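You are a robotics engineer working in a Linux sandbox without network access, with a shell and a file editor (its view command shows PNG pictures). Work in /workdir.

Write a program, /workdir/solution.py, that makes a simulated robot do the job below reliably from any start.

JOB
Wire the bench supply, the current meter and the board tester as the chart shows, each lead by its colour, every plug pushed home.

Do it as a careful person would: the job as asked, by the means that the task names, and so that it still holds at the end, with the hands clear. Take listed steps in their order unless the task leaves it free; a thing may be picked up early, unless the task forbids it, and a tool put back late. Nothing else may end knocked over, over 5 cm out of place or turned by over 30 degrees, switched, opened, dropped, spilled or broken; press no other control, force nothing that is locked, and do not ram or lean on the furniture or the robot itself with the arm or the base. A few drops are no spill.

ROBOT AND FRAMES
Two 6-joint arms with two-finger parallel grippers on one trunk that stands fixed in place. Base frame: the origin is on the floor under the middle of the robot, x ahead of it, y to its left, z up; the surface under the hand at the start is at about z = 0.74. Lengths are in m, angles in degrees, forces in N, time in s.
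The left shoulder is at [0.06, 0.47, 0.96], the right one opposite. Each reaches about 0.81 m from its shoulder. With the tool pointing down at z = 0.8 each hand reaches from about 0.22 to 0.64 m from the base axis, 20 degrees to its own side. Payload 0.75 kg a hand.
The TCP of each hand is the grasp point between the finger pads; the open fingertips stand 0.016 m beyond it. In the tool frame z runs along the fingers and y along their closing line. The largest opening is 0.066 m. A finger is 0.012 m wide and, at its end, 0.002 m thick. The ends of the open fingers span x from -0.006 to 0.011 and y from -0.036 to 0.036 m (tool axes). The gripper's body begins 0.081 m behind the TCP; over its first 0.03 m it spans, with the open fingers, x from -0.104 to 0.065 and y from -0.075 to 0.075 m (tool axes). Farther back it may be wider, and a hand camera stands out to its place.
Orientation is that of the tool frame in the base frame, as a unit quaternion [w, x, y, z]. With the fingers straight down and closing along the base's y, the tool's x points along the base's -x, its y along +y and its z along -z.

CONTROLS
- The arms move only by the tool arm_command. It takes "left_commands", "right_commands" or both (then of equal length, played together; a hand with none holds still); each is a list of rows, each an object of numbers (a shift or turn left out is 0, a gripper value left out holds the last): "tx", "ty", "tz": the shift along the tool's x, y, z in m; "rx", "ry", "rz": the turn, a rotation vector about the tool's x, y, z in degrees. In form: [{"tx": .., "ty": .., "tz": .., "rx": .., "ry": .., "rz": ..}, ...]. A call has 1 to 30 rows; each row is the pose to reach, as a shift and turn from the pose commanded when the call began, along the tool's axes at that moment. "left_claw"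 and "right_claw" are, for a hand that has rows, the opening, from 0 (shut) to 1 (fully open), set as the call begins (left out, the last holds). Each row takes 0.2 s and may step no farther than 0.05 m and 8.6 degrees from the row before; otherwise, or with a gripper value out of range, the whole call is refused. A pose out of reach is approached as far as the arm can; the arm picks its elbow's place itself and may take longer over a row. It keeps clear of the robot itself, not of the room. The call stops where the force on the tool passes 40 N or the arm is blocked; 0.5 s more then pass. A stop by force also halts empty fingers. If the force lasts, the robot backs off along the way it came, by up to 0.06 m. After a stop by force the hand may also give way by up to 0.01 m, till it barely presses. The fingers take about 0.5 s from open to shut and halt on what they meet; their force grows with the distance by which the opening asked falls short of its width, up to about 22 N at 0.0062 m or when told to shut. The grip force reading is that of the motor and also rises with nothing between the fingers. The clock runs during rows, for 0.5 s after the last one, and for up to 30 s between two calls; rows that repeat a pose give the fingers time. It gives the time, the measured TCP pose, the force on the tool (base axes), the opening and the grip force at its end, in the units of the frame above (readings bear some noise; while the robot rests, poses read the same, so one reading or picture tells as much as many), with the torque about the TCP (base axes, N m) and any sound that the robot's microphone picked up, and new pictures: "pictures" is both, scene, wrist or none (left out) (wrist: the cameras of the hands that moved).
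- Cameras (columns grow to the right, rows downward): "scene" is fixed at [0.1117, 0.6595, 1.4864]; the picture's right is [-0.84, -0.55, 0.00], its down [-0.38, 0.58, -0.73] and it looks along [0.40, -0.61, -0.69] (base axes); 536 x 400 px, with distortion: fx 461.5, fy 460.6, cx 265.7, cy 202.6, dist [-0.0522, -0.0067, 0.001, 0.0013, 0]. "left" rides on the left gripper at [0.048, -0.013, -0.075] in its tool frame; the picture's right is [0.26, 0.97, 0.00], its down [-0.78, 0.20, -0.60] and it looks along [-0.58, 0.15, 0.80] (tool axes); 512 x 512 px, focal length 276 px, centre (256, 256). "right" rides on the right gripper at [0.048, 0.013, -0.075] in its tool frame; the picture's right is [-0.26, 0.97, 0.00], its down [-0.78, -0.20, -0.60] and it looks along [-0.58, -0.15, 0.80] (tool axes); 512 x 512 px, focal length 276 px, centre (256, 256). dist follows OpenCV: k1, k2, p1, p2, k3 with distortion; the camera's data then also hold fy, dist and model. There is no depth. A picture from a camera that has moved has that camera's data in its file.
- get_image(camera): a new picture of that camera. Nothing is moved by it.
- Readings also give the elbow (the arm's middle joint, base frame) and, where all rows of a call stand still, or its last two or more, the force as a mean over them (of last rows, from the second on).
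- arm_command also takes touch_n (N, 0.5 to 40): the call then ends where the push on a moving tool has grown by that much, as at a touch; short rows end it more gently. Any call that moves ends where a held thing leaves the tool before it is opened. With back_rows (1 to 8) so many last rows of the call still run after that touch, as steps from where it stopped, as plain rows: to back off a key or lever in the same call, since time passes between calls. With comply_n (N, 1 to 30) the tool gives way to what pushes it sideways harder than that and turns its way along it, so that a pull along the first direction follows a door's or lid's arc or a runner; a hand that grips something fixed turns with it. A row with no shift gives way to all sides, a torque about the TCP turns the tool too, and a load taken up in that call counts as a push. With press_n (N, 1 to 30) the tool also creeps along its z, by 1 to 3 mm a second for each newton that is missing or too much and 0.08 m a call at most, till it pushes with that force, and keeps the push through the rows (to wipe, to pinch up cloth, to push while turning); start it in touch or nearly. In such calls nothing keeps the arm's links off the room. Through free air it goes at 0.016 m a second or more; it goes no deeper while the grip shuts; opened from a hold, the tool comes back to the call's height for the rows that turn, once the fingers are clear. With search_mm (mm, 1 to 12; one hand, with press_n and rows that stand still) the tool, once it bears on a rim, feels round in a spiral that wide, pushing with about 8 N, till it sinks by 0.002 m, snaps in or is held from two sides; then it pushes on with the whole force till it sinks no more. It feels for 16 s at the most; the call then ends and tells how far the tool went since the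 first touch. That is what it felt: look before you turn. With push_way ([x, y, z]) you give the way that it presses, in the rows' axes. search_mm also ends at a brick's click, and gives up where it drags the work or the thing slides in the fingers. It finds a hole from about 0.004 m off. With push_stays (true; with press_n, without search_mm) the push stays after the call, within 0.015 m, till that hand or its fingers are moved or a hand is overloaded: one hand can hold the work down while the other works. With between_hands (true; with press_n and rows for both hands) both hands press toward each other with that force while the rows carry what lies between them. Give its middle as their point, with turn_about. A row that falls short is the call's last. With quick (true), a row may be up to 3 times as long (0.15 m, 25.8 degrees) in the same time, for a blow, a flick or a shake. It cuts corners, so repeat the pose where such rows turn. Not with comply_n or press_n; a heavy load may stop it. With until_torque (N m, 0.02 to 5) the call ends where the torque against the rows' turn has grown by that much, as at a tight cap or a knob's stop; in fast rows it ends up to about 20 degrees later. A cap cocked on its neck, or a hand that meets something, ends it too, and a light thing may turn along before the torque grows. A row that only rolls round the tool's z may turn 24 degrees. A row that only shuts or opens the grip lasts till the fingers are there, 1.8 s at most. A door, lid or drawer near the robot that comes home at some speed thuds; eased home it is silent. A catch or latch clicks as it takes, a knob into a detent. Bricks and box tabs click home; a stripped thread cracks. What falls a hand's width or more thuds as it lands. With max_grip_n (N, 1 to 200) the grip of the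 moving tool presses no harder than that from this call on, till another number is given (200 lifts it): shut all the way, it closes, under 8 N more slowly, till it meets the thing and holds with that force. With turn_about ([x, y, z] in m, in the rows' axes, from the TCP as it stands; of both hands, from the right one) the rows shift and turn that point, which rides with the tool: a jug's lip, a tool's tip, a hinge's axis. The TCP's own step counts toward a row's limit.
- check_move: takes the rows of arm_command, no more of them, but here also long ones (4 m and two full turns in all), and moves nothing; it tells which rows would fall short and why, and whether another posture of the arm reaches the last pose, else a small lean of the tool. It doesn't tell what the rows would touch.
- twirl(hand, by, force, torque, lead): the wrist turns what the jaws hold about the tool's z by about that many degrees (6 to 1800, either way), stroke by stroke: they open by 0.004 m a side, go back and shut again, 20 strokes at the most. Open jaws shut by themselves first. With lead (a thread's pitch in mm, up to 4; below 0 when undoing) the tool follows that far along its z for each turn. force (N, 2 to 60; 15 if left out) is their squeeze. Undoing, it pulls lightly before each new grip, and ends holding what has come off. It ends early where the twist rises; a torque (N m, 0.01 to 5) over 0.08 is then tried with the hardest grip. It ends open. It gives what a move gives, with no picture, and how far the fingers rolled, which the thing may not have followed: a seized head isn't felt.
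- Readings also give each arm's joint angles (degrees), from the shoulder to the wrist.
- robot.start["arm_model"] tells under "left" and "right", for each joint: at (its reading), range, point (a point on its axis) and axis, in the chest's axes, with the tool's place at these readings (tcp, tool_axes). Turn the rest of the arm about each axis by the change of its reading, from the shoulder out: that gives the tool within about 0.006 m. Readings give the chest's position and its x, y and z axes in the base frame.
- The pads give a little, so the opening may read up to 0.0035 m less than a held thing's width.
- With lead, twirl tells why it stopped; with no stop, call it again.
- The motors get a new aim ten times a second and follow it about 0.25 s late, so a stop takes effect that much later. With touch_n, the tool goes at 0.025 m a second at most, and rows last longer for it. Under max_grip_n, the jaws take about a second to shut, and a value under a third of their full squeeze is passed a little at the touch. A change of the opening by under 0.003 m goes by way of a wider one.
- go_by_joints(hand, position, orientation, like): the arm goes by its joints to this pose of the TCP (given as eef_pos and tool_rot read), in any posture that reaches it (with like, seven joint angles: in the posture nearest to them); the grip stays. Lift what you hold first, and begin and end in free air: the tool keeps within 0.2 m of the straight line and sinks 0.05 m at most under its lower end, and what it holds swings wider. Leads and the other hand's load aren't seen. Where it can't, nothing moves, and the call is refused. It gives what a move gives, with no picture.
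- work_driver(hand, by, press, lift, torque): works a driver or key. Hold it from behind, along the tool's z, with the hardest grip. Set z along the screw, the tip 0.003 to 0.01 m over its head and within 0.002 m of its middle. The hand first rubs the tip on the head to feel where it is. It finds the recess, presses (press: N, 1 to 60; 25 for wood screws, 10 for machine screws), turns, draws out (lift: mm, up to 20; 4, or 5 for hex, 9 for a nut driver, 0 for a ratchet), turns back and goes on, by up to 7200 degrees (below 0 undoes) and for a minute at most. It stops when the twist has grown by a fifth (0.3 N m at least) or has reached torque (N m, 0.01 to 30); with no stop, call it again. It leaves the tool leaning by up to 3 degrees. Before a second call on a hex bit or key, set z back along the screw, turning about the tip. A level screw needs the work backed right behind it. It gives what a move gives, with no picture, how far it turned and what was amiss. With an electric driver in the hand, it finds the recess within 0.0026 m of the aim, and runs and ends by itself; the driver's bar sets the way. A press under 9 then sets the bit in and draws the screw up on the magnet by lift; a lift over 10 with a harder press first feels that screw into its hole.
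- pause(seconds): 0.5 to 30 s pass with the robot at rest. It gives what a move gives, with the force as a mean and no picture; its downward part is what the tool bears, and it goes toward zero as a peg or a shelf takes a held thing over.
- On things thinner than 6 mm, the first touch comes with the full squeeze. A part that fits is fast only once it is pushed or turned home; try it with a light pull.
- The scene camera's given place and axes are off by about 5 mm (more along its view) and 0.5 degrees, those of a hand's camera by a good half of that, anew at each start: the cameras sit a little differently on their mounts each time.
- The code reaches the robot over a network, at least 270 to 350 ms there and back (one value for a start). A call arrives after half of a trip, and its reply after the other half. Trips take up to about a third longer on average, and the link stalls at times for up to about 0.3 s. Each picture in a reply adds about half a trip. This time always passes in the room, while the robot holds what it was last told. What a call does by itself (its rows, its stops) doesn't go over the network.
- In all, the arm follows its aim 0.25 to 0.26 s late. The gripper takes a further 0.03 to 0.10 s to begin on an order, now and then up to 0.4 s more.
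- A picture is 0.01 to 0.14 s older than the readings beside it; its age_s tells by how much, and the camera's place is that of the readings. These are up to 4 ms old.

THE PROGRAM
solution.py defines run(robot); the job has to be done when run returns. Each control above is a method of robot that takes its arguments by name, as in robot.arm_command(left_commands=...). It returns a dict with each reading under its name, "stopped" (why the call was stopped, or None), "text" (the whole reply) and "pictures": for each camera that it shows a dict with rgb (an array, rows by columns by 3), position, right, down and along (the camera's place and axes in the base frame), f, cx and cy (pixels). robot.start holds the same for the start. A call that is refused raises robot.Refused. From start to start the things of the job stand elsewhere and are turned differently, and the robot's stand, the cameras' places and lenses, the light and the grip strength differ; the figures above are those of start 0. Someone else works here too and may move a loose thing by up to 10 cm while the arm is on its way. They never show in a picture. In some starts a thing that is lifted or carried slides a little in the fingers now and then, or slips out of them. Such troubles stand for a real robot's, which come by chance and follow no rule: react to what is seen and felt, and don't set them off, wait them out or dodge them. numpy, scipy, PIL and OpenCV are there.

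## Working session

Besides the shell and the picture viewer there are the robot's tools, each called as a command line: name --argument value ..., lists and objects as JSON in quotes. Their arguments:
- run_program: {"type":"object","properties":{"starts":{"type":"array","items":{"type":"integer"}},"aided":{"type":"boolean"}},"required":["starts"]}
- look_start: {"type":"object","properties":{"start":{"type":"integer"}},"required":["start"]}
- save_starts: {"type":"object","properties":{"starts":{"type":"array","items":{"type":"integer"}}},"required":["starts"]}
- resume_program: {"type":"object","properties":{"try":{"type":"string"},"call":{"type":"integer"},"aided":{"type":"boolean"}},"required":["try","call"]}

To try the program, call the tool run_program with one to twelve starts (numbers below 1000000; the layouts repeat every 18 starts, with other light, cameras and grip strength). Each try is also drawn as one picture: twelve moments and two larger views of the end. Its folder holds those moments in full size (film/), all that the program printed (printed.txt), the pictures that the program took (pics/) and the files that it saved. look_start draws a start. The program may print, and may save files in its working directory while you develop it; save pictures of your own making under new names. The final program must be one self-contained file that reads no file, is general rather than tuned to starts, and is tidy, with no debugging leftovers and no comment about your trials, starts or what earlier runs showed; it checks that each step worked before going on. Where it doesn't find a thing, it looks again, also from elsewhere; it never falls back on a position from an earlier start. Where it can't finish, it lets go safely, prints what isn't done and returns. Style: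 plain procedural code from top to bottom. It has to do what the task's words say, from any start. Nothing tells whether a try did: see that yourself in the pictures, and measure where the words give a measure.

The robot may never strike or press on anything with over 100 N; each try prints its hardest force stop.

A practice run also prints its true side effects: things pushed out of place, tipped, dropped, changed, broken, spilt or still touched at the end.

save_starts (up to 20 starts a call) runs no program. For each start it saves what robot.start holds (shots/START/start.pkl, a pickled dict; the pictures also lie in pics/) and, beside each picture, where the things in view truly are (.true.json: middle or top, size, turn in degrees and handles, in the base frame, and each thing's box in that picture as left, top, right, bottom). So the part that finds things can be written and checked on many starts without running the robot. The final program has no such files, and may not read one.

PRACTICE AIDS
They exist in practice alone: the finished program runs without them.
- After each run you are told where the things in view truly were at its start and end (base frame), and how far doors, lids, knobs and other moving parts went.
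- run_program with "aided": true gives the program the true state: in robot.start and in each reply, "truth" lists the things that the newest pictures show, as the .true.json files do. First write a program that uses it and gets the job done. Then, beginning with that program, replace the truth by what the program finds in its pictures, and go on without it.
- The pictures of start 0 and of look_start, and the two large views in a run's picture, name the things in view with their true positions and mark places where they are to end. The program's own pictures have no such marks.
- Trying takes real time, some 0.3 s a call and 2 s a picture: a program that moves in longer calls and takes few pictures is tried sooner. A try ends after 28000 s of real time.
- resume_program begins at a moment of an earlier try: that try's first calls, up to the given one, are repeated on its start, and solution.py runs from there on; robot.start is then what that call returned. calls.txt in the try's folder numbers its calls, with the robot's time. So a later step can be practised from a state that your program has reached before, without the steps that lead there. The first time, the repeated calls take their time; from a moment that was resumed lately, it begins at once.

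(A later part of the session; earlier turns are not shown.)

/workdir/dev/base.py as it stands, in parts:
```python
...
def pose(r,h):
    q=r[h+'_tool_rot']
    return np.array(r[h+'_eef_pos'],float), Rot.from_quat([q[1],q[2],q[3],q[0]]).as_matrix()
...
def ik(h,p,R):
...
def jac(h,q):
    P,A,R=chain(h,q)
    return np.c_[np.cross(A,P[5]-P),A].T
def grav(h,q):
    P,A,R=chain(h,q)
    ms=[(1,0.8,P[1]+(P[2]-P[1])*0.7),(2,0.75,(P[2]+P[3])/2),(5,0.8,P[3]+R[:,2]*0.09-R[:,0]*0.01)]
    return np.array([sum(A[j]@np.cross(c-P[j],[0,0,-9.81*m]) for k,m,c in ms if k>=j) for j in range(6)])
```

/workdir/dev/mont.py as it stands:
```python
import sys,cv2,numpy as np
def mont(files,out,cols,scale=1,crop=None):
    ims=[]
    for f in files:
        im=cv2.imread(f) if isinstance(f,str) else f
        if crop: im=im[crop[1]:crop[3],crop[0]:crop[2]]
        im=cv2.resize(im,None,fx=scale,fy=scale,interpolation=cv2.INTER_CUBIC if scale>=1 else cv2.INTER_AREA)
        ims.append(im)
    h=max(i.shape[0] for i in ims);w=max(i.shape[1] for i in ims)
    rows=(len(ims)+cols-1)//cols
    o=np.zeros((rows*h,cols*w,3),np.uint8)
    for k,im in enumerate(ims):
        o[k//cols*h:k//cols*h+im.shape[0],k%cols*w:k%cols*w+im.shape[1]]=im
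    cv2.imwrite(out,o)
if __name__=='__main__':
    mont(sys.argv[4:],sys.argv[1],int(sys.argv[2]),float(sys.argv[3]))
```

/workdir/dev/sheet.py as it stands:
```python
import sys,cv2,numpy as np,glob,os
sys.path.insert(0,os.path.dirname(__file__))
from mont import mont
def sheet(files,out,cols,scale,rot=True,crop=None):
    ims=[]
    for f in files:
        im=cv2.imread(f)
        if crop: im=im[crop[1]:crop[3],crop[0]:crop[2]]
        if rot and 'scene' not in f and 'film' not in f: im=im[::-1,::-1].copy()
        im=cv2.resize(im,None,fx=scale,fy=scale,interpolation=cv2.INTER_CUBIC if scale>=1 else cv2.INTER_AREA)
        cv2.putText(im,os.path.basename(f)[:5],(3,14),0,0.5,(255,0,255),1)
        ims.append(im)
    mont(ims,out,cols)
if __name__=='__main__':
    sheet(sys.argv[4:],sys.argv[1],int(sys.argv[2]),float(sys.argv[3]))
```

```bash
cd /workdir; python3 dev/sheet.py v/a.png 3 1 shots/0/pics/*scene.png shots/4/pics/*scene.png shots/7/pics/*scene.png shots/10/pics/*scene.png shots/14/pics/*scene.png shots/17/pics/*scene.png; ls runs/011_start4/pics | head -50; ls shots/0 shots/0/pics; cat shots/0/pics/*scene.true.json | head -60
```

```text
000_left.json
000_left.png
000_right.json
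000_right.png
000_scene.json
000_scene.png
002_left.json
002_left.png
004_left.json
004_left.png
005_left.json
005_left.png
006_left.json
006_left.png
008_left.json
008_left.png
009_left.json
009_left.png
010_left.json
010_left.png
012_left.json
012_left.png
013_left.json
013_left.png
016_right.json
016_right.png
017_right.json
017_right.png
018_right.json
018_right.png
020_right.json
020_right.png
021_right.json
021_right.png
022_right.json
022_right.png
024_right.json
024_right.png
025_right.json
025_right.png
026_right.json
026_right.png
shots/0:
pics
start.pkl

shots/0/pics:
000_left.json
000_left.png
000_left.true.json
000_right.json
000_right.png
000_right.true.json
000_scene.json
000_scene.png
000_scene.true.json
{"time_s": 0.0, "things": [{"name": "yellow patch lead", "centre": [0.312, 0.059, 0.742], "corners": [[0.326, 0.268, 0.746], [0.326, 0.268, 0.746], [0.298, -0.149, 0.746], [0.298, -0.149, 0.746]], "top_z": 0.746, "box": [287, 209, 381, 324]}, {"name": "yellow patch plug", "centre": [0.327, 0.293, 0.746], "size": [0.012, 0.012, 0.054], "yaw": -4.0, "tilt": 90, "foot_top_z": [0.74, 0.752], "box": [269, 323, 289, 346]}, {"name": "yellow patch plug", "centre": [0.297, -0.174, 0.746], "size": [0.012, 0.012, 0.054], "yaw": -4.0, "tilt": 90, "foot_top_z": [0.74, 0.752]}, {"name": "blue patch lead", "centre": [0.269, 0.053, 0.743], "corners": [[0.286, 0.199, 0.746], [0.286, 0.199, 0.746], [0.253, -0.093, 0.746], [0.253, -0.093, 0.746]], "top_z": 0.746, "box": [325, 234, 389, 306]}, {"name": "blue patch plug", "centre": [0.289, 0.221, 0.746], "size": [0.012, 0.012, 0.048], "yaw": -7.0, "tilt": 90, "foot_top_z": [0.74, 0.752], "box": [310, 306, 326, 325]}, {"name": "blue patch plug", "centre": [0.25, -0.115, 0.746], "size": [0.012, 0.012, 0.048], "yaw": -7.0, "tilt":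 90, "foot_top_z": [0.74, 0.752]}, {"name": "white patch lead", "centre": [0.344, -0.078, 0.742], "corners": [[0.344, -0.225, 0.744], [0.344, 0.07, 0.744], [0.344, 0.07, 0.744], [0.344, -0.225, 0.744]], "top_z": 0.745, "box": [328, 173, 384, 249]}, {"name": "white patch plug", "centre": [0.344, 0.091, 0.744], "size": [0.016, 0.009, 0.047], "yaw": 0.0, "tilt": 90, "foot_top_z": [0.74, 0.749], "box": [316, 248, 330, 266]}, {"name": "white patch plug", "centre": [0.344, -0.246, 0.744], "size": [0.016, 0.009, 0.047], "yaw": 0.0, "tilt": 90, "foot_top_z": [0.74, 0.749], "box": [382, 162, 393, 174]}, {"name": "red patch lead", "centre": [0.398, 0.149, 0.743], "corners": [[0.43, 0.293, 0.746], [0.43, 0.293, 0.746], [0.366, 0.005, 0.746], [0.366, 0.005, 0.746]], "top_z": 0.746, "box": [233, 226, 334, 307]}, {"name": "red patch plug", "centre": [0.435, 0.317, 0.746], "size": [0.012, 0.012, 0.054], "yaw": -12.0, "tilt": 90, "foot_top_z": [0.74, 0.752], "box": [210, 306, 234, 326]}, {"name": "red patch plug", "centre": [0.361, -0.019, 0.746], "size": [0.012, 0.012, 0.054], "yaw": -12.0, "tilt": 90, "foot_top_z": [0.74, 0.752], "box": [332, 214, 349, 227]}, {"name": "black patch lead", "centre": [0.438, -0.079, 0.743], "corners": [[0.454, 0.067, 0.746], [0.454, 0.067, 0.746], [0.422, -0.225, 0.746], [0.422, -0.225, 0.746]], "top_z": 0.746, "box": [284, 162, 355, 228]}, {"name": "black patch plug", "centre": [0.456, 0.092, 0.746], "size": [0.012, 0.012, 0.054], "yaw": -6.0, "tilt": 90, "foot_top_z": [0.74, 0.752], "box": [269, 227, 285, 242]}, {"name": "black patch plug", "centre": [0.42, -0.25, 0.746], "size": [0.012, 0.012, 0.054], "yaw": -6.0, "tilt": 90, "foot_top_z": [0.74, 0.752], "box": [354, 151, 366, 162]}, {"name": "black spacer", "centre": [0.253, -0.353, 0.757], "size": [0.016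, 0.016, 0.018], "yaw": -90.0, "tilt": 0, "foot_top_z": [0.748, 0.766]}]}
```

View /workdir/v/a.png

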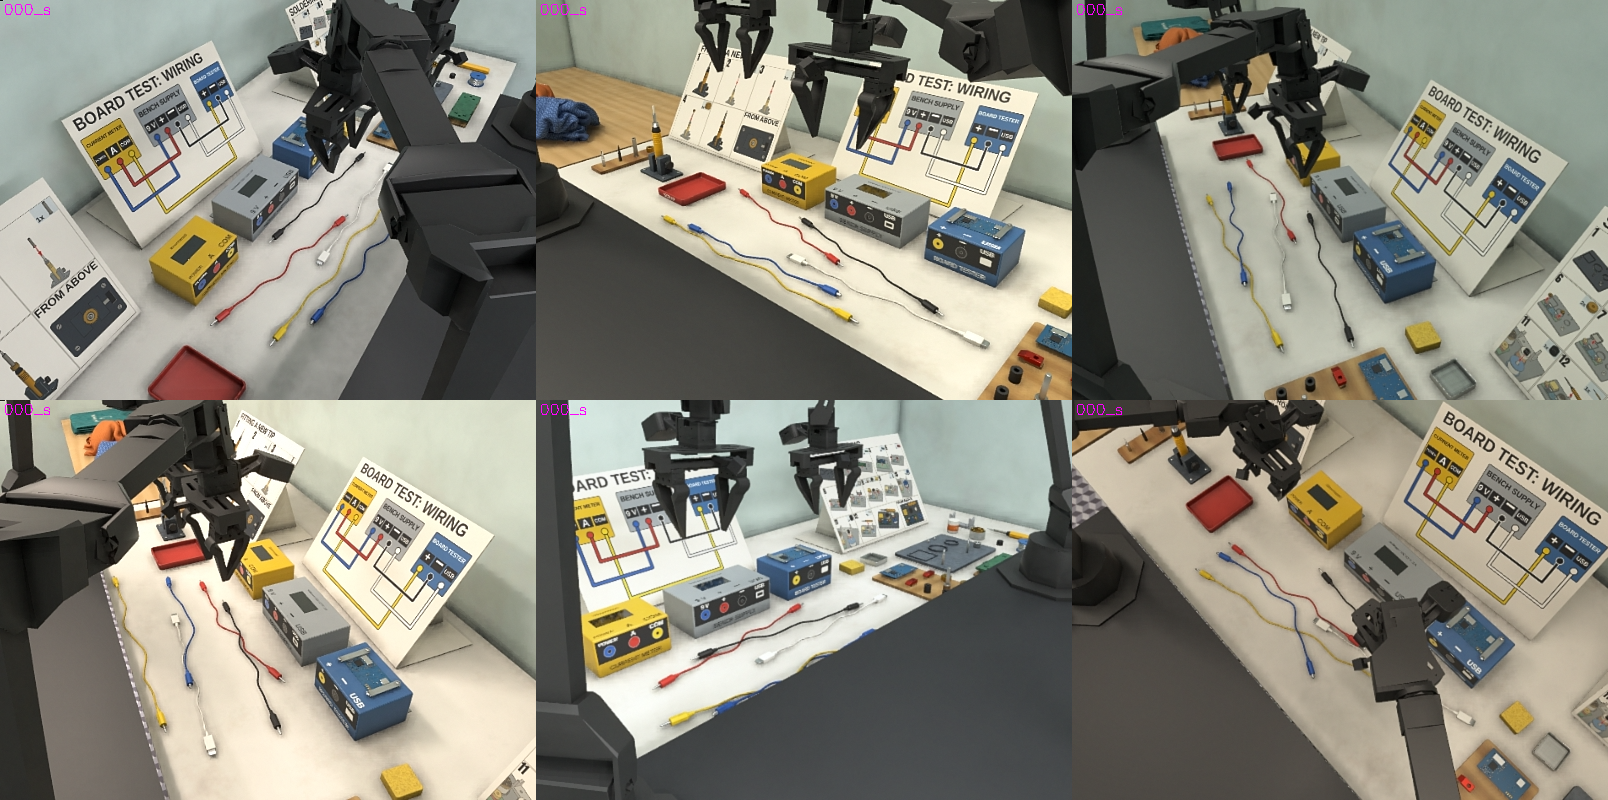

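```bash
cd /workdir; python3 dev/sheet.py v/a.png 4 0.9 runs/011_start4/pics/0{02,04,05,06,08,09,10,12,16,18,20,21}_*.png; ls runs/005_start0/pics runs/010_start0/pics runs/009_start0/pics| grep png; 
```

```text
000_left.png
000_right.png
000_scene.png
005_left.png
006_left.png
007_left.png
007_scene.png
009_left.png
009_scene.png
010_left.png
010_scene.png
011_left.png
011_scene.png
012_left.png
012_scene.png
013_left.png
013_scene.png
014_left.png
014_scene.png
018_left.png
018_scene.png
022_left.png
027_left.png
032_left.png
037_left.png
041_left.png
043_left.png
044_left.png
044_scene.png
018_left.png
018_scene.png
046_left.png
049_left.png
050_left.png
051_left.png
```

View /workdir/v/a.png

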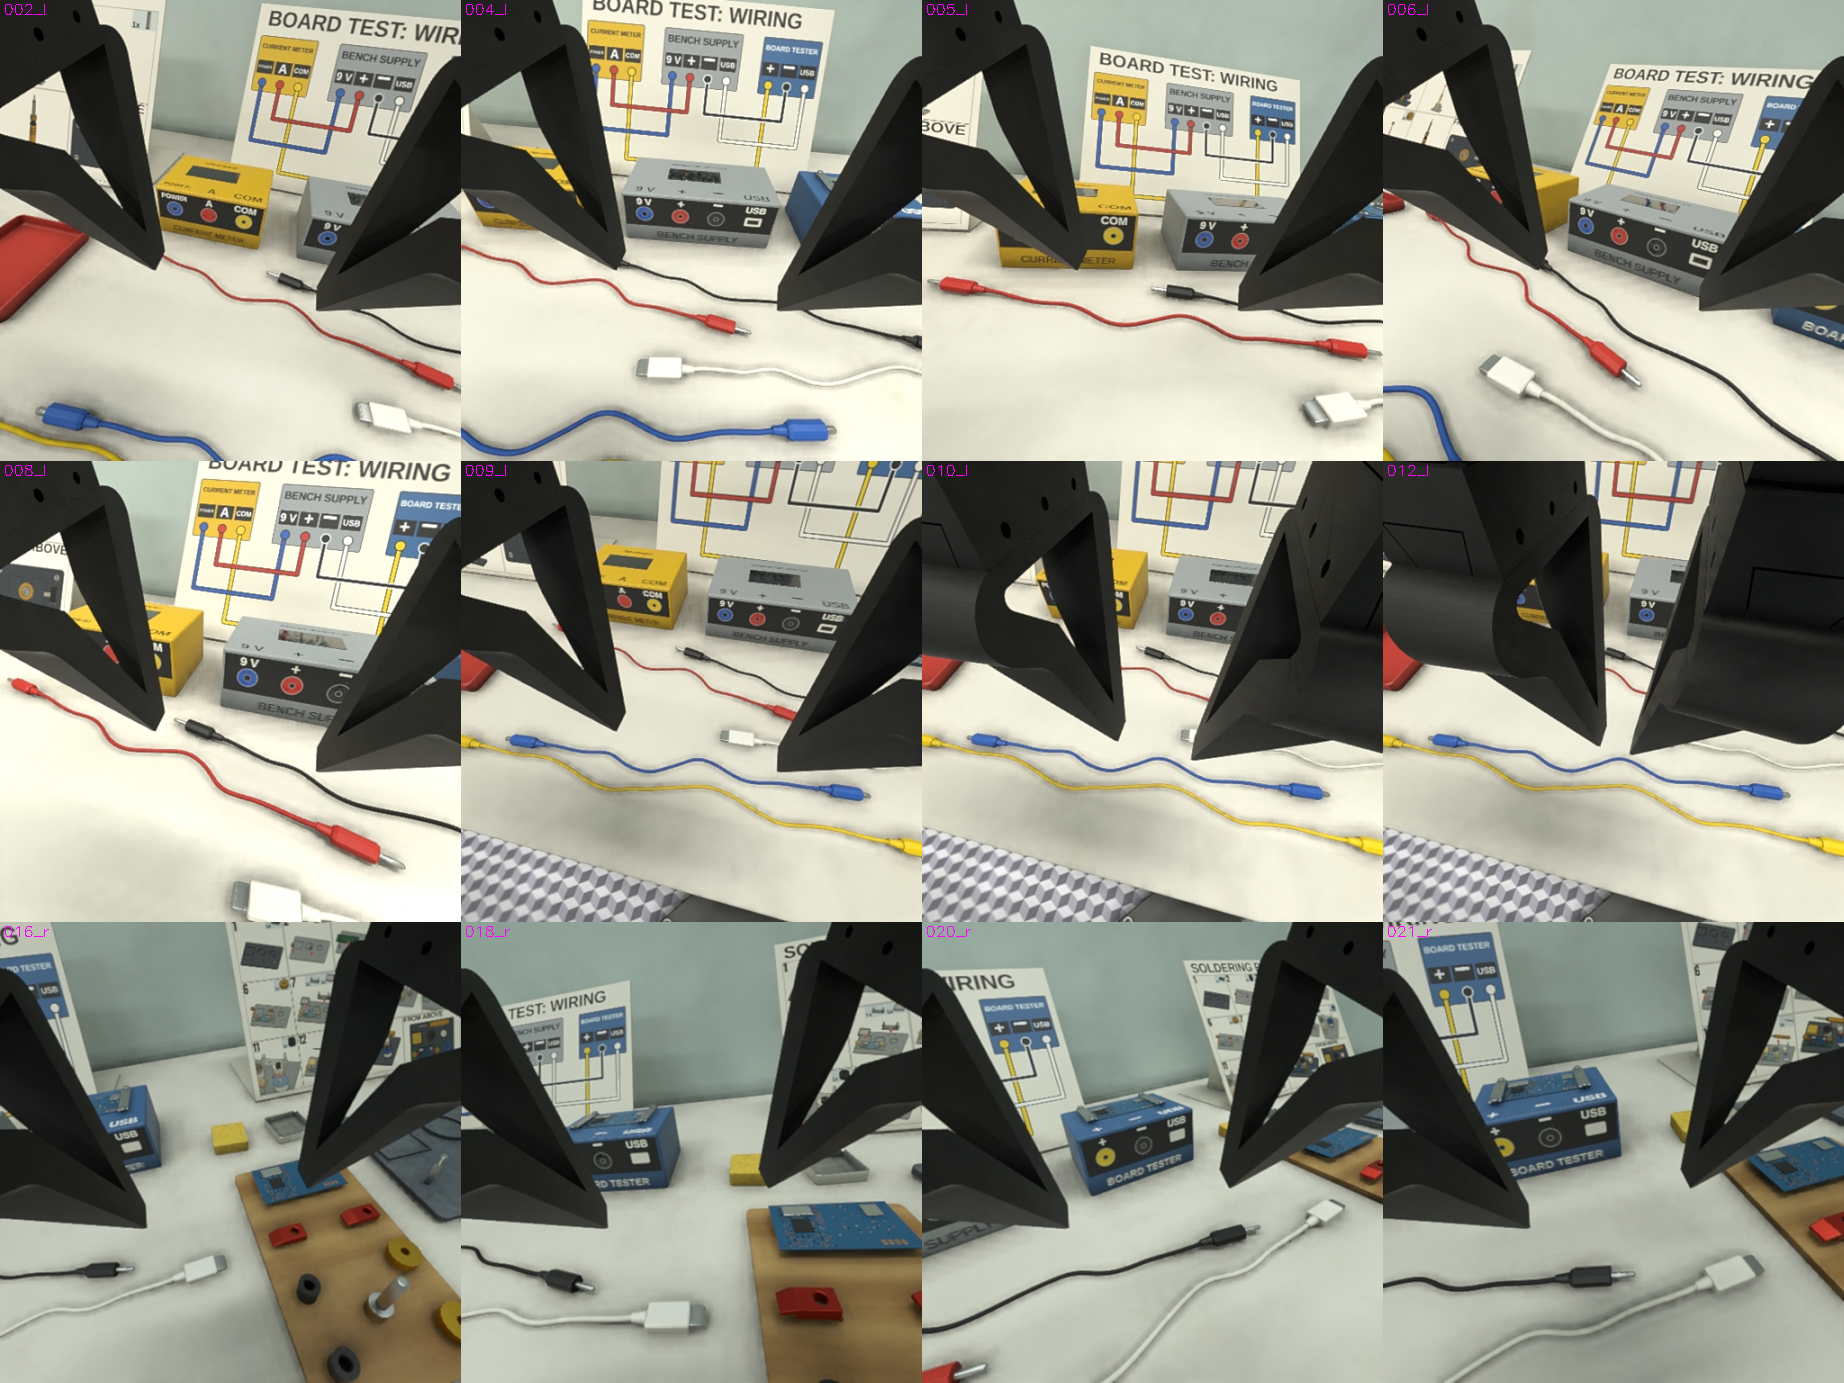

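```bash
cd /workdir; python3 dev/sheet.py v/a.png 4 0.9 runs/005_start0/pics/0{06,07,09,10,11,12,13}_left.png runs/010_start0/pics/0{46,49,50,51}_left.png runs/009_start0/pics/018_left.png; cat solution.py | head -70; cat runs/005_start0/calls.txt | cut -c1-200
```

```text
import numpy as np, pickle, os, time
from scipy.spatial.transform import Rotation as Rot
LOG=[]
S={}
def pose(r,h):
    q=r[h+'_tool_rot']
    return np.array(r[h+'_eef_pos'],float), Rot.from_quat([q[1],q[2],q[3],q[0]]).as_matrix()
def orient(yaw=0,pitch=0,roll=0):
    return Rot.from_euler('ZYX',[yaw,-pitch,roll],degrees=True).as_matrix()@np.diag([-1.,1,-1])
def note(r,tag=''):
    S['r']=r
    LOG.append(dict(r,tag=tag,cmd={h:S.get(h) for h in ('left','right')}))
    return r
def begin(robot):
    S['robot']=robot
    for h in ('left','right'): S[h]=pose(robot.start,h)
    note(robot.start,'start')
def move(h,p,R,claw=None,pics='none',step=0.03,turn=7,tag='',hold=0,**kw):
    p0,R0=S[h]
    p=np.array(p,float)
    d=R0.T@(p-p0); w=Rot.from_matrix(R0.T@R).as_rotvec(degrees=True)
    n=int(min(30-hold,max(1,np.ceil(np.linalg.norm(d)/step),np.ceil(np.linalg.norm(w)/turn))))
    rows=[dict(zip(('tx','ty','tz','rx','ry','rz'),map(float,np.r_[d,w]*min(k,n)/n))) for k in range(1,n+1+hold)]
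    a={h+'_commands':rows,'pictures':pics}
    if claw is not None: a[h+'_claw']=claw
    r=S['robot'].arm_command(**a,**kw)
    S[h]=(p,R)
    note(r,tag)
    pm,Rm=pose(r,h)
    print(tag,h,'t',r['time_s'],'cmd',p.round(4),'err',((pm-p)*1000).round(1),Rot.from_matrix(Rm@R.T).as_rotvec(degrees=True).round(2),'F',r[h+'_ft_force'],'gap',r[h+'_finger_gap'],r['stopped'])
    return r
def end():
    pickle.dump(LOG,open('log.pkl','wb'))
def rz(a):
    c,s=np.cos(a),np.sin(a); return np.array([[c,-s,0],[s,c,0],[0,0,1.]])
def ry(a):
    c,s=np.cos(a),np.sin(a); return np.array([[c,0,s],[0,1.,0],[-s,0,c]])
SG={'left':-1,'right':1}
UP=np.array([0.06,0,0.3]); FORE=0.3; HAND=0.2
def shoulder(h): return np.array([0.06,-0.47*SG[h],0.96])
def fk(h,q):
    a=np.radians(q); s=SG[h]
    R2=rz(s*a[0])@ry(a[1]); R3=R2@ry(a[2]); R=R3@rz(s*a[3])@ry(a[4])@rz(s*a[5])
    return shoulder(h)+R2@UP+R3[:,2]*FORE+R[:,2]*HAND,R
def ik(h,p,R):
    s=SG[h]; w=p-R[:,2]*HAND-shoulder(h)
    L=np.linalg.norm(UP); d=np.linalg.norm(w)
    c=(d*d-L*L-FORE**2)/(2*L*FORE)
    if abs(c)>1: return None
    e=np.arccos(c); off=np.arctan2(UP[0],UP[2])
    a1=np.arctan2(w[1],w[0])
    a2=np.arctan2(np.hypot(w[0],w[1]),w[2])-np.arctan2(FORE*np.sin(e),L+FORE*np.cos(e))-off
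    a3=e+off
    M=(rz(a1)@ry(a2+a3)).T@R
    return np.degrees([s*a1,a2,a3,s*np.arctan2(M[1,2],M[0,2]),np.arccos(M[2,2]),s*np.arctan2(M[2,1],-M[2,0])])
def joints(r,h): return np.delete(np.array(r[h+'_joint angles']),2)
def chain(h,q):
    a=np.radians(q); s=SG[h]
    R1=rz(s*a[0]);R2=R1@ry(a[1]); R3=R2@ry(a[2]); R4=R3@rz(s*a[3]);R=R4@ry(a[4])@rz(s*a[5])
    p0=shoulder(h);e=p0+R2@UP;w=e+R3[:,2]*FORE;t=w+R[:,2]*HAND
    return np.array([p0,p0,e,w,w,t]),np.array([s*R1[:,2],R1[:,1],R1[:,1],s*R3[:,2],R4[:,1],s*R[:,2]]),R
def jac(h,q):
    P,A,R=chain(h,q)
    return np.c_[np.cross(A,P[5]-P),A].T
def grav(h,q):
    P,A,R=chain(h,q)
    ms=[(1,0.8,P[1]+(P[2]-P[1])*0.7),(2,0.75,(P[2]+P[3])/2),(5,0.8,P[3]+R[:,2]*0.09-R[:,0]*0.01)]
    return np.array([sum(A[j]@np.cross(c-P[j],[0,0,-9.81*m]) for k,m,c in ms if k>=j) for j in range(6)])
def run(robot):
    import io,contextlib
1 2.9 s arm_command
2 3.3 s check_move
3 6.8 s arm_command
4 8.1 s arm_command
5 9.5 s arm_command
6 12.0 s arm_command
7 13.7 s arm_command
8 15.8 s arm_command
9 17.3 s arm_command
10 20.9 s arm_command
11 22.2 s arm_command
12 23.7 s arm_command
13 25.0 s arm_command
```

View /workdir/v/a.png

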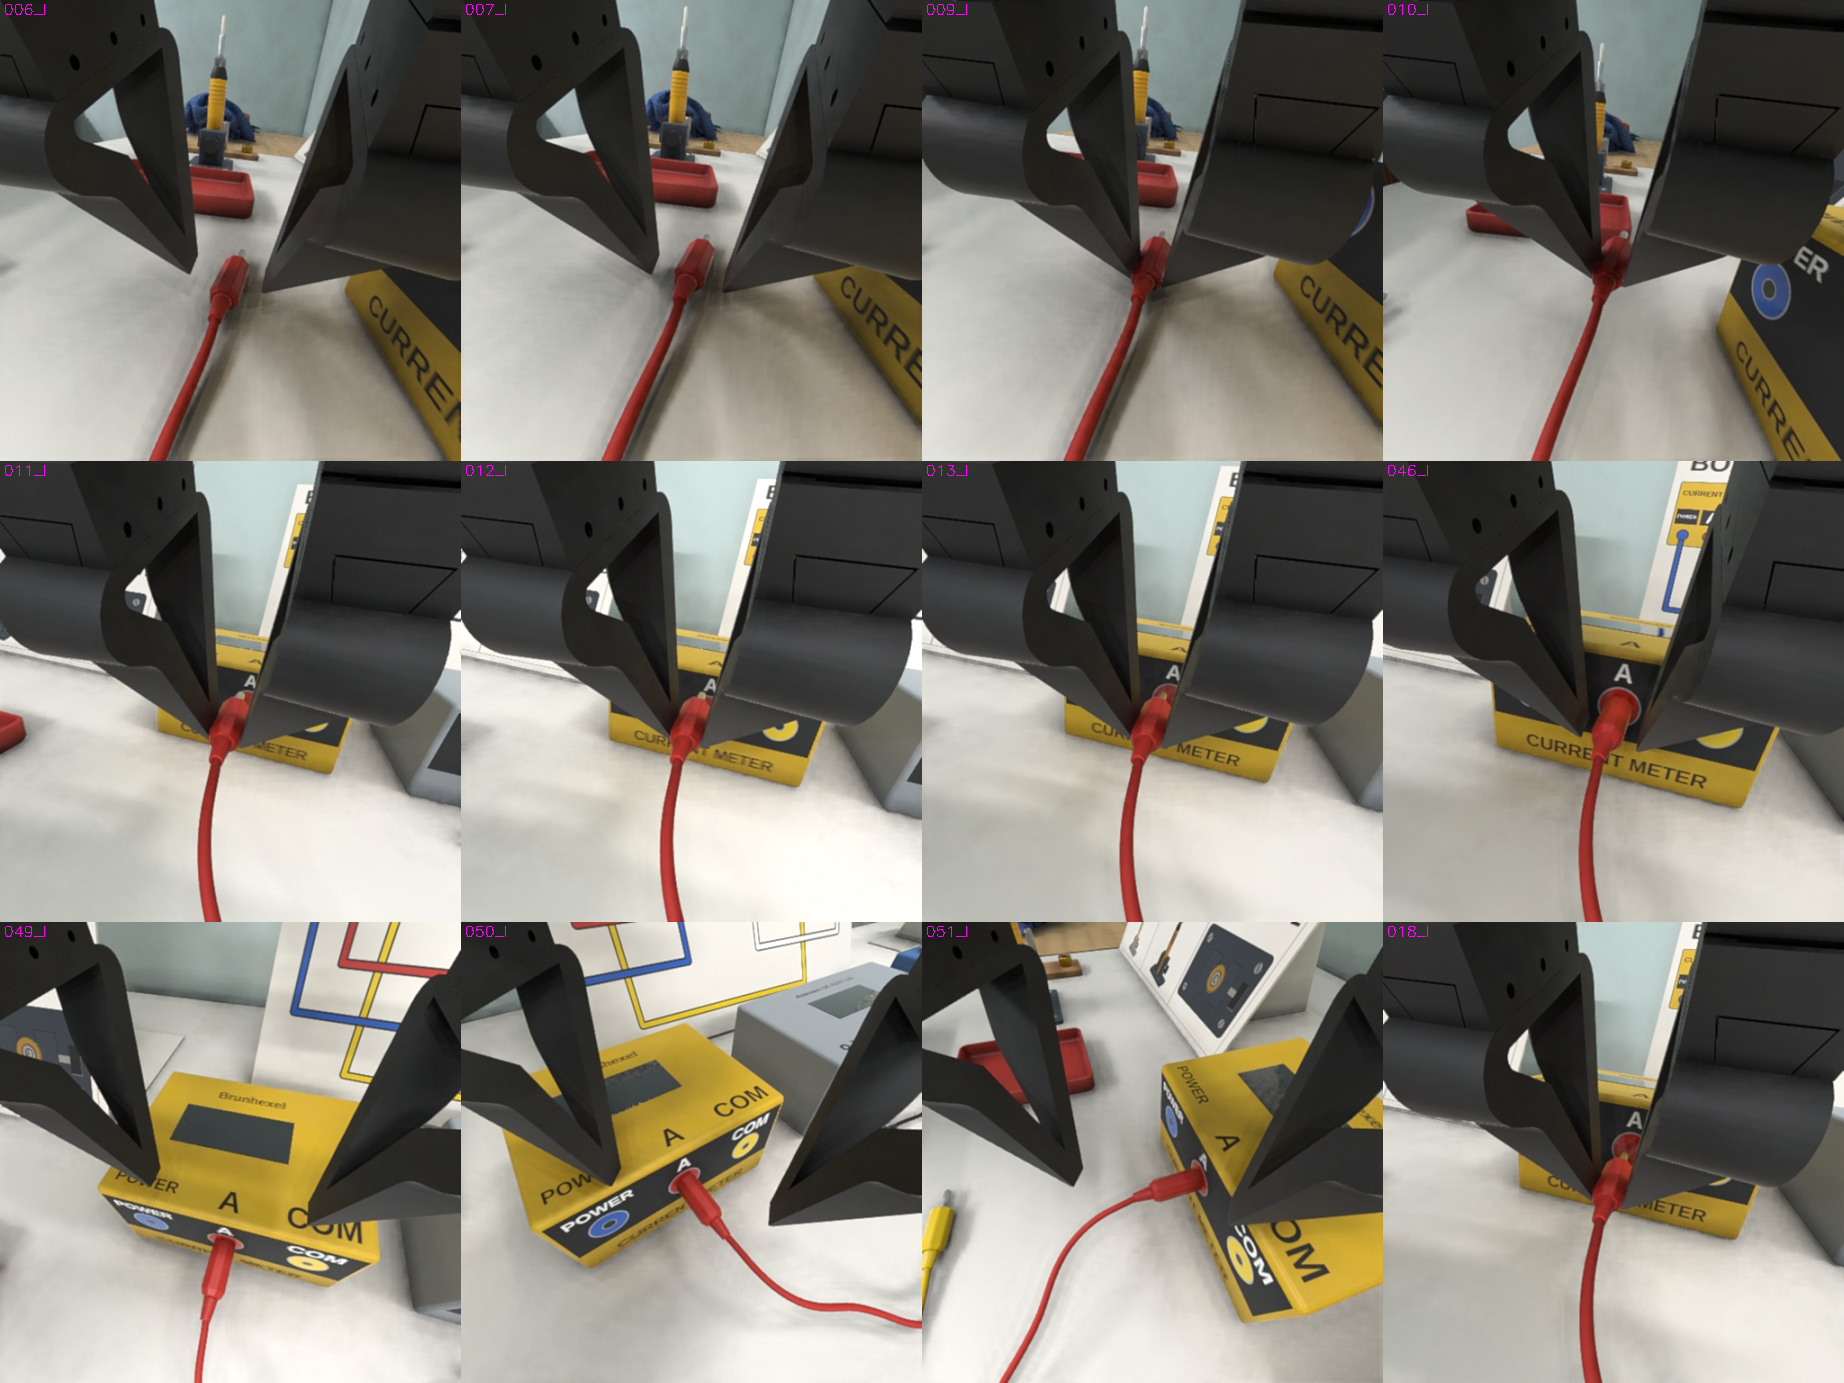

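```bash
cd /workdir; df -h . | tail -1; du -sh runs; cat > dev/t6.py <<'E'
import sys; sys.path.insert(0,'dev')
from base import *
import glob
np.set_printoptions(suppress=True,precision=2,linewidth=200)
for grp in (['runs/004_start0'],['runs/005_start0','runs/006_start0','runs/007_start0','runs/008_start0','runs/009_start0','runs/010_start0'],['runs/011_start4'],['runs/011_start10'],['runs/011_start14'],['runs/011_start17']):
  for h in ('left','right'):
    D=[];T=[];G=[]
    for f in grp:
        if not os.path.exists(f+'/log.pkl'): continue
        last=None
        for r in pickle.load(open(f+'/log.pkl','rb'))[1:]:
            if r.get('stopped') or r['cmd'][h] is None: continue
            q=ik(h,*pose(r,h));c=ik(h,*r['cmd'][h])
            if c is None or abs(c-q).max()>8: continue
            if last is not None and np.allclose(c,last): continue
            last=c
            D.append(np.radians(c-q));T.append(jac(h,q).T@np.r_[r[h+'_ft_force'],r[h+'_wrist_torque']]);G.append(grav(h,q))
    if len(D)<6: continue
    D,T,G=map(np.array,(D,T,G))
    print(grp[0],h,len(D))
    for j in range(6):
        A=np.c_[D[:,j],G[:,j],np.ones(len(D))]
        s=np.linalg.lstsq(A,T[:,j],rcond=None)[0]
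        print('  ',j+1,s,'res',(A@s-T[:,j]).std().round(3),'tau',T[:,j].min().round(2),T[:,j].max().round(2),'d',np.degrees([D[:,j].min(),D[:,j].max()]))
E
python3 dev/t6.py
```

```text
/dev/vda        252G  1.8G   80G   3% /
283M	runs
runs/004_start0 left 26
   1 [-28.27   0.    -0.09] res 0.817 tau -1.66 1.99 d [-0.35  0.36]
   2 [ 1.13  0.23 -1.07] res 0.991 tau -2.01 2.48 d [-1.95  0.49]
   3 [-273.84    2.41   -6.3 ] res 2.242 tau -4.8 4.63 d [-0.62  1.03]
   4 [-2.32  0.16 -0.07] res 0.199 tau -0.41 0.44 d [-1.41  0.2 ]
   5 [-6.11 -6.36  0.67] res 2.149 tau -4.1 3.95 d [-0.65  0.89]
   6 [ 0.95 -0.15 -0.  ] res 0.041 tau -0.08 0.1 d [-0.3   1.23]
runs/004_start0 right 26
   1 [-19.34   0.    -0.14] res 0.827 tau -1.99 1.51 d [-0.22  0.5 ]
   2 [ 7.45  0.19 -0.74] res 0.859 tau -1.65 2.58 d [-1.91  0.43]
   3 [-198.09    5.86  -17.58] res 2.396 tau -3.98 4.14 d [-0.48  1.53]
   4 [ 2.23  0.38 -0.02] res 0.178 tau -0.21 0.53 d [-0.83  0.25]
   5 [-5.16 -1.89  0.43] res 2.316 tau -3.48 3.37 d [-0.91  0.6 ]
   6 [-0.78 -4.73 -0.01] res 0.039 tau -0.07 0.09 d [-0.32  0.78]
runs/005_start0 left 183
   1 [-42.97   0.    -0.09] res 0.433 tau -1.19 3.12 d [-3.13  1.03]
   2 [-60.41  -1.19   8.4 ] res 0.8 tau -3.04 2.65 d [-1.41  0.68]
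   3 [-240.6     0.52   -0.64] res 0.829 tau -3.73 11.34 d [-2.37  0.93]
   4 [-1.09 -3.89  1.13] res 0.356 tau -0.63 1.9 d [-0.94  1.34]
   5 [-107.89    0.89    0.15] res 0.914 tau -1.93 3.43 d [-0.76  0.51]
   6 [0.09 7.44 0.01] res 0.05 tau -0.1 0.15 d [-2.06  1.13]
runs/005_start0 right 6
   1 [-33.3    0.     0.05] res 0.006 tau -0.02 0.05 d [0.   0.14]
   2 [141.32  24.47 -62.45] res 0.0 tau 0.17 0.4 d [-0.42  0.  ]
   3 [  28210.48   47452.45 -163984.51] res 0.0 tau -2.0 -0.06 d [0.  0.3]
   4 [10.2   2.66 -0.01] res 0.0 tau -0.06 0.03 d [-0.55  0.  ]
   5 [-239.66  368.75  -28.39] res 0.0 tau -1.18 -0.19 d [-0.08  0.03]
   6 [ 0.19 31.12 -0.02] res 0.0 tau 0.0 0.01 d [0.   0.14]
runs/011_start4 left 8
   1 [-412.32    0.     -0.72] res 0.411 tau -1.29 0.77 d [-0.18  0.  ]
   2 [-52.15   0.25  -1.29] res 0.475 tau -1.2 1.83 d [-1.14  0.53]
   3 [-268.02   -1.71    5.34] res 0.889 tau -2.59 2.96 d [-0.76  0.57]
   4 [-1.63  0.75 -0.12] res 0.1 tau -0.15 0.27 d [-1.51  0.4 ]
   5 [37.02 -4.34  0.34] res 1.07 tau -1.71 1.95 d [-0.5   0.58]
   6 [ 4.17 15.81  0.02] res 0.016 tau -0.04 0.11 d [-0.54  1.08]
runs/011_start4 right 8
   1 [-76.66   0.    -0.08] res 0.284 tau -0.79 0.66 d [-0.56  0.12]
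   2 [-22.47   0.29  -0.79] res 0.395 tau -0.09 2.07 d [-0.79  0.76]
   3 [-268.93   -1.91    5.11] res 1.912 tau -2.68 3.21 d [-0.7   0.47]
   4 [-18.48   1.52  -0.33] res 0.127 tau -0.25 0.39 d [-0.88  0.02]
   5 [-196.3   -11.12    1.32] res 1.133 tau -1.77 1.69 d [-0.28  0.67]
   6 [ 0.93  8.12 -0.  ] res 0.046 tau -0.06 0.08 d [-0.63  0.56]
runs/011_start10 left 8
   1 [18.01  0.    0.05] res 0.453 tau -0.55 0.99 d [-0.07  0.28]
   2 [-30.72   0.32  -1.45] res 0.355 tau -0.23 1.55 d [-1.06  1.03]
   3 [-168.59    1.91   -6.36] res 0.801 tau -2.61 2.84 d [-1.24  0.79]
   4 [-0.41  1.34 -0.19] res 0.122 tau -0.24 0.4 d [-1.58  0.13]
   5 [68.59 -3.42  0.11] res 1.119 tau -1.73 1.71 d [-0.6   0.41]
   6 [ 5.03 30.59 -0.03] res 0.023 tau -0.06 0.09 d [-0.22  1.29]
runs/011_start10 right 8
   1 [111.64   0.     0.09] res 0.409 tau -0.86 0.76 d [-0.16  0.06]
   2 [-29.54   0.17  -0.58] res 0.345 tau -0.14 1.51 d [-0.89  0.41]
   3 [-183.91    0.6    -1.78] res 2.112 tau -2.78 2.75 d [-0.25  0.41]
   4 [-28.44   0.65  -0.03] res 0.099 tau -0.18 0.3 d [-0.45  0.37]
   5 [-136.29   -1.75   -0.36] res 1.128 tau -1.81 1.81 d [-0.83  0.38]
   6 [-2.78 29.15 -0.01] res 0.02 tau -0.04 0.05 d [-0.61  0.48]
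runs/011_start14 left 8
   1 [57.62  0.   -0.02] res 0.31 tau -0.76 0.38 d [-0.23  0.16]
   2 [-34.95   0.15  -0.44] res 0.442 tau -0.02 1.95 d [-1.41  0.71]
   3 [-228.5    -0.76    2.29] res 1.259 tau -2.3 2.78 d [-0.45  0.74]
   4 [-0.7   0.84 -0.14] res 0.11 tau -0.22 0.23 d [-2.46  0.25]
   5 [-205.02  -10.19    0.44] res 0.978 tau -1.55 1.72 d [-0.32  0.25]
   6 [ 2.12 -9.41 -0.01] res 0.031 tau -0.06 0.06 d [-0.45  2.04]
runs/011_start14 right 8
   1 [-23.02   0.    -0.11] res 0.448 tau -0.83 0.43 d [-0.24  0.42]
   2 [-3.49  0.27 -0.94] res 0.551 tau -0.69 1.88 d [-1.42  1.01]
   3 [-170.64   -3.59   11.33] res 2.125 tau -3.15 3.21 d [-1.07  1.07]
   4 [-2.58  1.01 -0.13] res 0.169 tau -0.32 0.44 d [-0.7   0.57]
   5 [-74.89  -4.47   0.25] res 1.464 tau -1.89 1.92 d [-0.54  0.45]
   6 [ 1.48  9.47 -0.01] res 0.034 tau -0.05 0.05 d [-0.71  0.54]
runs/011_start17 left 8
   1 [-22.07   0.    -0.01] res 0.467 tau -1.02 0.59 d [-0.25  0.11]
   2 [-57.28   0.33  -1.72] res 0.687 tau -1.26 2.25 d [-1.1   0.35]
   3 [-272.04   -1.04    2.31] res 0.713 tau -2.68 3.21 d [-0.9   0.43]
   4 [-2.66  1.27 -0.15] res 0.158 tau -0.29 0.4 d [-0.99  1.  ]
   5 [30.13 -3.97  0.12] res 1.202 tau -1.76 1.92 d [-0.42  0.61]
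   6 [ 3.11 31.83  0.01] res 0.027 tau -0.07 0.07 d [-0.76  0.97]
runs/011_start17 right 8
   1 [-56.91   0.    -0.05] res 0.482 tau -1.02 0.44 d [-0.2   0.23]
   2 [-8.6   0.16 -0.34] res 0.551 tau -0.26 1.85 d [-0.96  0.62]
   3 [-227.23   -0.28    0.36] res 1.314 tau -2.52 2.96 d [-0.76  0.54]
   4 [-1.84  0.33 -0.07] res 0.122 tau -0.2 0.19 d [-1.11  0.15]
   5 [-49.48  -2.8    0.23] res 1.37 tau -1.6 1.79 d [-0.49  0.55]
   6 [ 3.39 32.99 -0.03] res 0.037 tau -0.08 0.06 d [-0.19  0.93]
```

```bash
cd /workdir; cat > dev/t7.py <<'E'
import sys; sys.path.insert(0,'dev')
from base import *
np.set_printoptions(suppress=True,precision=2,linewidth=220,floatmode='fixed')
for f in ['runs/009_start0','runs/010_start0']:
    h='left';print(f)
    for r in pickle.load(open(f+'/log.pkl','rb')):
        q=ik(h,*pose(r,h));c=ik(h,*r['cmd'][h])
        W=np.r_[r[h+'_ft_force'],r[h+'_wrist_torque']]
        t=[(t['centre'],t['yaw'],t['tilt']) for t in r.get('truth',[]) if t['name']=='red patch plug'][:1]
        print(r['tag'][:5].ljust(5),pose(r,h)[0]*1000,'d',c-q,'tau',jac(h,q).T@W,'F',W[:3],t)
    print(jac(h,q).T@[10,0,0,0,0,0])
E
python3 dev/t7.py
```

```text
runs/009_start0
start [453.00 263.70 794.30] d [0.00 0.00 0.00 0.00 0.00 0.00] tau [-0.11 -0.82  1.74  0.29  0.96  0.06] F [-6.20  3.10  4.80] [([0.457, 0.256, 0.782], -89.0, 92)]
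      [456.40 261.80 793.50] d [-0.39  0.61 -0.60  0.95 -0.26 -0.83] tau [-0.41 -0.04  2.26  0.19  1.05 -0.07] F [-5.90  4.10  3.00] [([0.461, 0.255, 0.782], -89.0, 92)]
      [458.60 263.00 792.80] d [-0.37  0.52 -0.56  1.13 -0.33 -0.96] tau [-0.44 -0.01  2.52  0.23  1.25 -0.05] F [-6.60  4.30  3.30] [([0.463, 0.256, 0.781], -89.0, 92)]
      [459.00 262.00 792.70] d [-0.48  0.58 -0.59  0.22 -0.35 -0.35] tau [-0.00 -0.92  2.95  0.38  1.32  0.00] F [-10.00   5.10   6.30] [([0.464, 0.255, 0.781], -89.0, 92)]
      [459.10 261.80 792.20] d [-0.65  0.60 -0.76  0.00 -0.29 -0.48] tau [-0.21 -0.26  3.93  0.48  1.51  0.00] F [-11.50   6.60   5.30] [([0.464, 0.255, 0.781], -89.0, 92)]
      [459.10 261.70 792.20] d [-0.85  0.63 -0.91 -0.32 -0.32 -0.28] tau [0.10 0.41 5.01 0.68 1.65 0.02] F [-13.90   7.10   4.60] [([0.464, 0.254, 0.781], -89.0, 93)]
      [459.30 261.80 791.40] d [-1.10  0.52 -1.08  0.06 -0.33 -0.68] tau [ 0.90 -0.17  4.88  0.71  1.58 -0.03] F [-15.40   5.80   6.40] [([0.464, 0.255, 0.78], -89.0, 94)]
      [459.60 261.80 791.40] d [-1.25  0.45 -1.22  0.00 -0.25 -0.60] tau [0.92 0.80 6.25 0.93 1.87 0.01] F [-17.80   7.00   5.10] [([0.464, 0.255, 0.78], -90.0, 94)]
      [463.50 262.40 792.80] d [-1.09  0.31 -0.95  0.12 -0.16 -0.19] tau [ 0.14  2.21  5.09  0.65  1.47 -0.08] F [-10.90   5.40  -0.20] [([0.468, 0.255, 0.782], -90.0, 95)]
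      [465.50 262.40 792.60] d [-1.13  0.25 -0.91  0.23 -0.19 -0.45] tau [ 0.42  1.16  4.71  0.63  1.53 -0.06] F [-12.00   5.10   2.50] [([0.47, 0.255, 0.782], -90.0, 95)]
      [466.20 262.60 792.70] d [-1.19  0.37 -1.13  0.19 -0.12 -0.27] tau [ 0.78  1.76  4.91  0.69  1.36 -0.07] F [-12.00   4.30   1.00] [([0.471, 0.255, 0.782], -91.0, 95)]
      [467.40 262.30 792.60] d [-1.26  0.42 -1.29  0.41 -0.00 -0.70] tau [ 0.99  1.22  5.54  0.76  1.46 -0.09] F [-15.10   5.70   2.90] [([0.472, 0.255, 0.782], -90.0, 95)]
      [467.80 262.00 792.50] d [-1.46  0.48 -1.41  0.30 -0.17 -1.13] tau [ 1.78  0.64  7.01  1.08  1.93 -0.04] F [-21.40   6.90   6.30] [([0.472, 0.255, 0.782], -90.0, 95)]
      [468.10 261.60 792.40] d [-1.74  0.50 -1.50  0.34 -0.42 -1.51] tau [ 1.45  1.04  7.70  1.16  2.29 -0.02] F [-22.40   8.10   6.00] [([0.473, 0.255, 0.782], -90.0, 95)]
      [468.40 261.60 792.20] d [-1.93  0.55 -1.70  0.43 -0.41 -1.69] tau [1.23 0.96 8.10 1.20 2.50 0.01] F [-23.50   9.20   6.60] [([0.473, 0.255, 0.782], -90.0, 95)]
      [468.60 261.50 791.90] d [-2.16  0.53 -1.76  0.16 -0.60 -1.52] tau [ 1.80  0.79  8.24  1.29  2.49 -0.00] F [-24.80   8.50   7.40] [([0.473, 0.255, 0.782], -90.0, 96)]
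      [468.90 261.70 791.60] d [-2.33  0.52 -1.99  0.40 -0.52 -1.84] tau [ 1.32  1.20  8.82  1.27  2.81 -0.03] F [-25.20   9.90   6.90] [([0.473, 0.255, 0.781], -90.0, 96)]
      [469.20 261.50 791.20] d [-2.51  0.41 -1.97 -0.08 -0.71 -1.44] tau [2.40 1.29 9.81 1.62 2.96 0.03] F [-29.30   9.20   7.90] [([0.474, 0.255, 0.781], -90.0, 97)]
      [469.30 261.30 790.60] d [-2.68  0.26 -2.06 -0.34 -0.69 -1.30] tau [ 1.75  1.58 10.45  1.58  3.43  0.01] F [-29.80  11.10   7.90] [([0.474, 0.255, 0.781], -90.0, 97)]
      [469.40 261.20 790.60] d [-2.96  0.12 -2.20  0.06 -0.76 -1.97] tau [ 2.59  2.46 11.01  1.74  3.31 -0.03] F [-30.90   9.70   6.10] [([0.474, 0.255, 0.781], -90.0, 97)]
      [469.60 261.20 790.60] d [-3.13  0.01 -2.37  0.13 -0.66 -2.04] tau [ 3.12  2.65 11.34  1.90  3.32  0.02] F [-32.30   9.00   5.90] [([0.474, 0.255, 0.781], -90.0, 97)]
[-2.09 -1.40 -3.37 -0.71 -0.58  0.00]
runs/010_start0
start [453.00 263.70 794.30] d [0.00 0.00 0.00 0.00 0.00 0.00] tau [-0.11 -0.82  1.74  0.29  0.96  0.06] F [-6.20  3.10  4.80] [([0.457, 0.256, 0.782], -89.0, 92)]
up    [449.40 264.10 794.90] d [-0.25 -0.97 -0.45  0.42  0.16 -0.31] tau [-0.04  2.62  1.51  0.16 -0.11 -0.06] F [ 0.20  0.40 -6.30] [([0.454, 0.257, 0.783], -89.0, 91)]
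      [453.30 262.30 796.10] d [-0.19  0.57 -0.32 -0.94 -0.38  1.05] tau [-0.50 -0.49  1.76  0.22  1.07  0.04] F [-5.20  3.60  3.80] [([0.458, 0.255, 0.784], -89.0, 92)]
      [455.30 262.30 795.40] d [-0.28  0.51 -0.32 -0.50 -0.41  0.44] tau [-0.81 -0.46  2.14  0.26  1.30  0.07] F [-5.90  4.70  4.10] [([0.46, 0.255, 0.784], -89.0, 92)]
      [457.60 262.50 795.80] d [-0.29  0.53 -0.32 -0.20 -0.39  0.27] tau [-0.15  0.22  2.69  0.29  1.15 -0.04] F [-7.10  3.90  2.70] [([0.462, 0.255, 0.784], -89.0, 92)]
      [459.20 263.00 795.10] d [-0.25  0.53 -0.39 -0.30 -0.31  0.49] tau [-0.07  0.01  2.63  0.29  1.15 -0.03] F [-7.40  3.80  3.30] [([0.464, 0.256, 0.783], -89.0, 92)]
      [460.30 262.00 794.90] d [-0.38  0.53 -0.52 -0.02 -0.18  0.04] tau [-0.48  0.35  2.85  0.25  1.27 -0.06] F [-6.90  4.70  2.50] [([0.465, 0.255, 0.783], -89.0, 92)]
      [461.30 262.10 794.90] d [-0.47  0.54 -0.61 -0.08 -0.14  0.22] tau [-0.06  0.17  2.88  0.35  1.15 -0.03] F [-7.80  4.10  3.10] [([0.466, 0.255, 0.783], -89.0, 92)]
      [462.50 262.20 794.60] d [-0.60  0.44 -0.72  0.40 -0.07 -0.39] tau [ 0.09 -0.04  2.94  0.30  1.14 -0.09] F [-8.50  4.30  3.70] [([0.467, 0.255, 0.783], -90.0, 92)]
      [463.50 262.10 794.90] d [-0.70  0.40 -0.79  0.32 -0.05 -0.32] tau [-0.27  0.10  3.53  0.40  1.40 -0.03] F [-9.60  5.70  3.90] [([0.468, 0.255, 0.783], -90.0, 92)]
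      [464.50 262.30 794.90] d [-0.79  0.38 -0.88  0.35 -0.03 -0.47] tau [-0.06  1.22  4.12  0.49  1.32 -0.07] F [-9.60  5.30  1.40] [([0.47, 0.255, 0.783], -90.0, 91)]
      [465.80 262.30 795.00] d [-0.78  0.38 -1.01  0.29  0.19 -0.25] tau [ 0.17  1.56  4.28  0.54  1.14 -0.06] F [-9.80  5.00  0.40] [([0.471, 0.255, 0.783], -90.0, 91)]
      [467.10 262.00 795.10] d [-0.90  0.33 -0.98  0.16  0.10 -0.35] tau [ 0.98  1.56  4.79  0.70  1.11 -0.07] F [-12.30   4.30   1.00] [([0.472, 0.255, 0.783], -90.0, 91)]
      [467.80 261.80 795.00] d [-1.12  0.29 -1.00  0.09 -0.13 -0.57] tau [ 0.88  1.83  5.27  0.73  1.30 -0.07] F [-13.20   5.00   0.70] [([0.473, 0.255, 0.784], -90.0, 91)]
      [468.60 262.00 795.00] d [-1.28  0.31 -1.19  0.48 -0.10 -1.12] tau [ 0.82  1.27  5.47  0.81  1.50 -0.02] F [-14.70   5.80   2.60] [([0.474, 0.255, 0.784], -90.0, 91)]
      [469.10 262.00 795.00] d [-1.43  0.33 -1.27  0.20 -0.23 -0.75] tau [ 1.05  1.44  5.84  0.87  1.58 -0.03] F [-15.80   5.80   2.50] [([0.474, 0.255, 0.784], -90.0, 91)]
      [470.80 262.10 795.00] d [-1.49  0.28 -1.30  0.43 -0.20 -1.04] tau [ 0.99  1.55  5.84  0.83  1.67 -0.07] F [-15.40   5.70   2.40] [([0.476, 0.255, 0.784], -90.0, 91)]
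      [472.00 262.10 795.00] d [-1.55  0.27 -1.37  0.36 -0.18 -0.95] tau [ 0.65  1.92  6.23  0.82  1.88 -0.09] F [-15.50   6.60   1.80] [([0.477, 0.255, 0.784], -90.0, 91)]
      [473.70 262.00 795.30] d [-1.63  0.26 -1.38  0.49 -0.20 -1.13] tau [ 1.09  1.78  6.19  0.87  1.77 -0.09] F [-16.20   5.90   2.10] [([0.479, 0.255, 0.784], -90.0, 91)]
      [473.80 261.90 795.20] d [-1.82  0.37 -1.63  0.57 -0.26 -1.52] tau [ 1.12  1.07  7.30  1.04  2.33 -0.05] F [-20.80   8.10   5.30] [([0.479, 0.255, 0.784], -90.0, 91)]
      [473.90 261.70 795.20] d [-0.81  0.05 -0.40 -0.30 -0.47 -0.36] tau [1.29 0.03 2.74 0.69 0.62 0.08] F [-9.40  1.60  3.30] [([0.479, 0.255, 0.784], -89.0, 91)]
      [473.80 261.80 795.10] d [-0.47 -0.07 -0.02 -0.05 -0.62 -0.17] tau [1.28 0.06 0.85 0.36 0.09 0.04] F [-3.80 -1.50  1.30] [([0.479, 0.255, 0.784], -89.0, 91)]
      [473.80 261.90 795.10] d [-0.29 -0.09  0.11 -0.01 -0.58 -0.01] tau [ 0.15 -0.84 -0.44  0.05  0.08  0.07] F [-0.30 -0.60  2.20] [([0.479, 0.255, 0.784], -89.0, 91)]
      [473.80 261.90 795.10] d [-0.25 -0.10  0.16  0.18 -0.59 -0.25] tau [0.23 0.03 0.16 0.10 0.15 0.01] F [-0.50 -0.60  0.60] [([0.479, 0.255, 0.783], -89.0, 91)]
up    [469.80 261.60 816.30] d [-0.23 -0.89 -0.32  0.46  0.36 -0.22] tau [ 0.31  2.37  0.67  0.10 -0.42 -0.05] F [ 1.90 -1.40 -6.30] [([0.479, 0.255, 0.784], -90.0, 91)]
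look  [499.70 257.80 846.80] d [-0.12  0.49 -0.66  0.08  0.51 -0.07] tau [0.45 0.87 3.27 0.09 2.06 0.00] F [-10.20   3.90   0.50] [([0.479, 0.255, 0.784], -90.0, 91)]
look  [472.80 266.00 827.80] d [ 1.03 -0.21  0.82  0.54 -0.53 -0.78] tau [-1.19 -3.04 -3.73 -0.63 -1.35  0.15] F [ 7.80 -1.30  4.70] [([0.479, 0.255, 0.784], -90.0, 91)]
look  [460.40 247.60 825.80] d [-1.41 -0.15  0.25 -0.27 -0.26  1.13] tau [ 1.10 -1.11 -2.51  0.29 -1.20 -0.07] F [ 5.10 -5.40  0.80] [([0.479, 0.255, 0.784], -90.0, 91)]
[-2.22 -1.17 -3.12 -0.84 -1.75  0.00]
```

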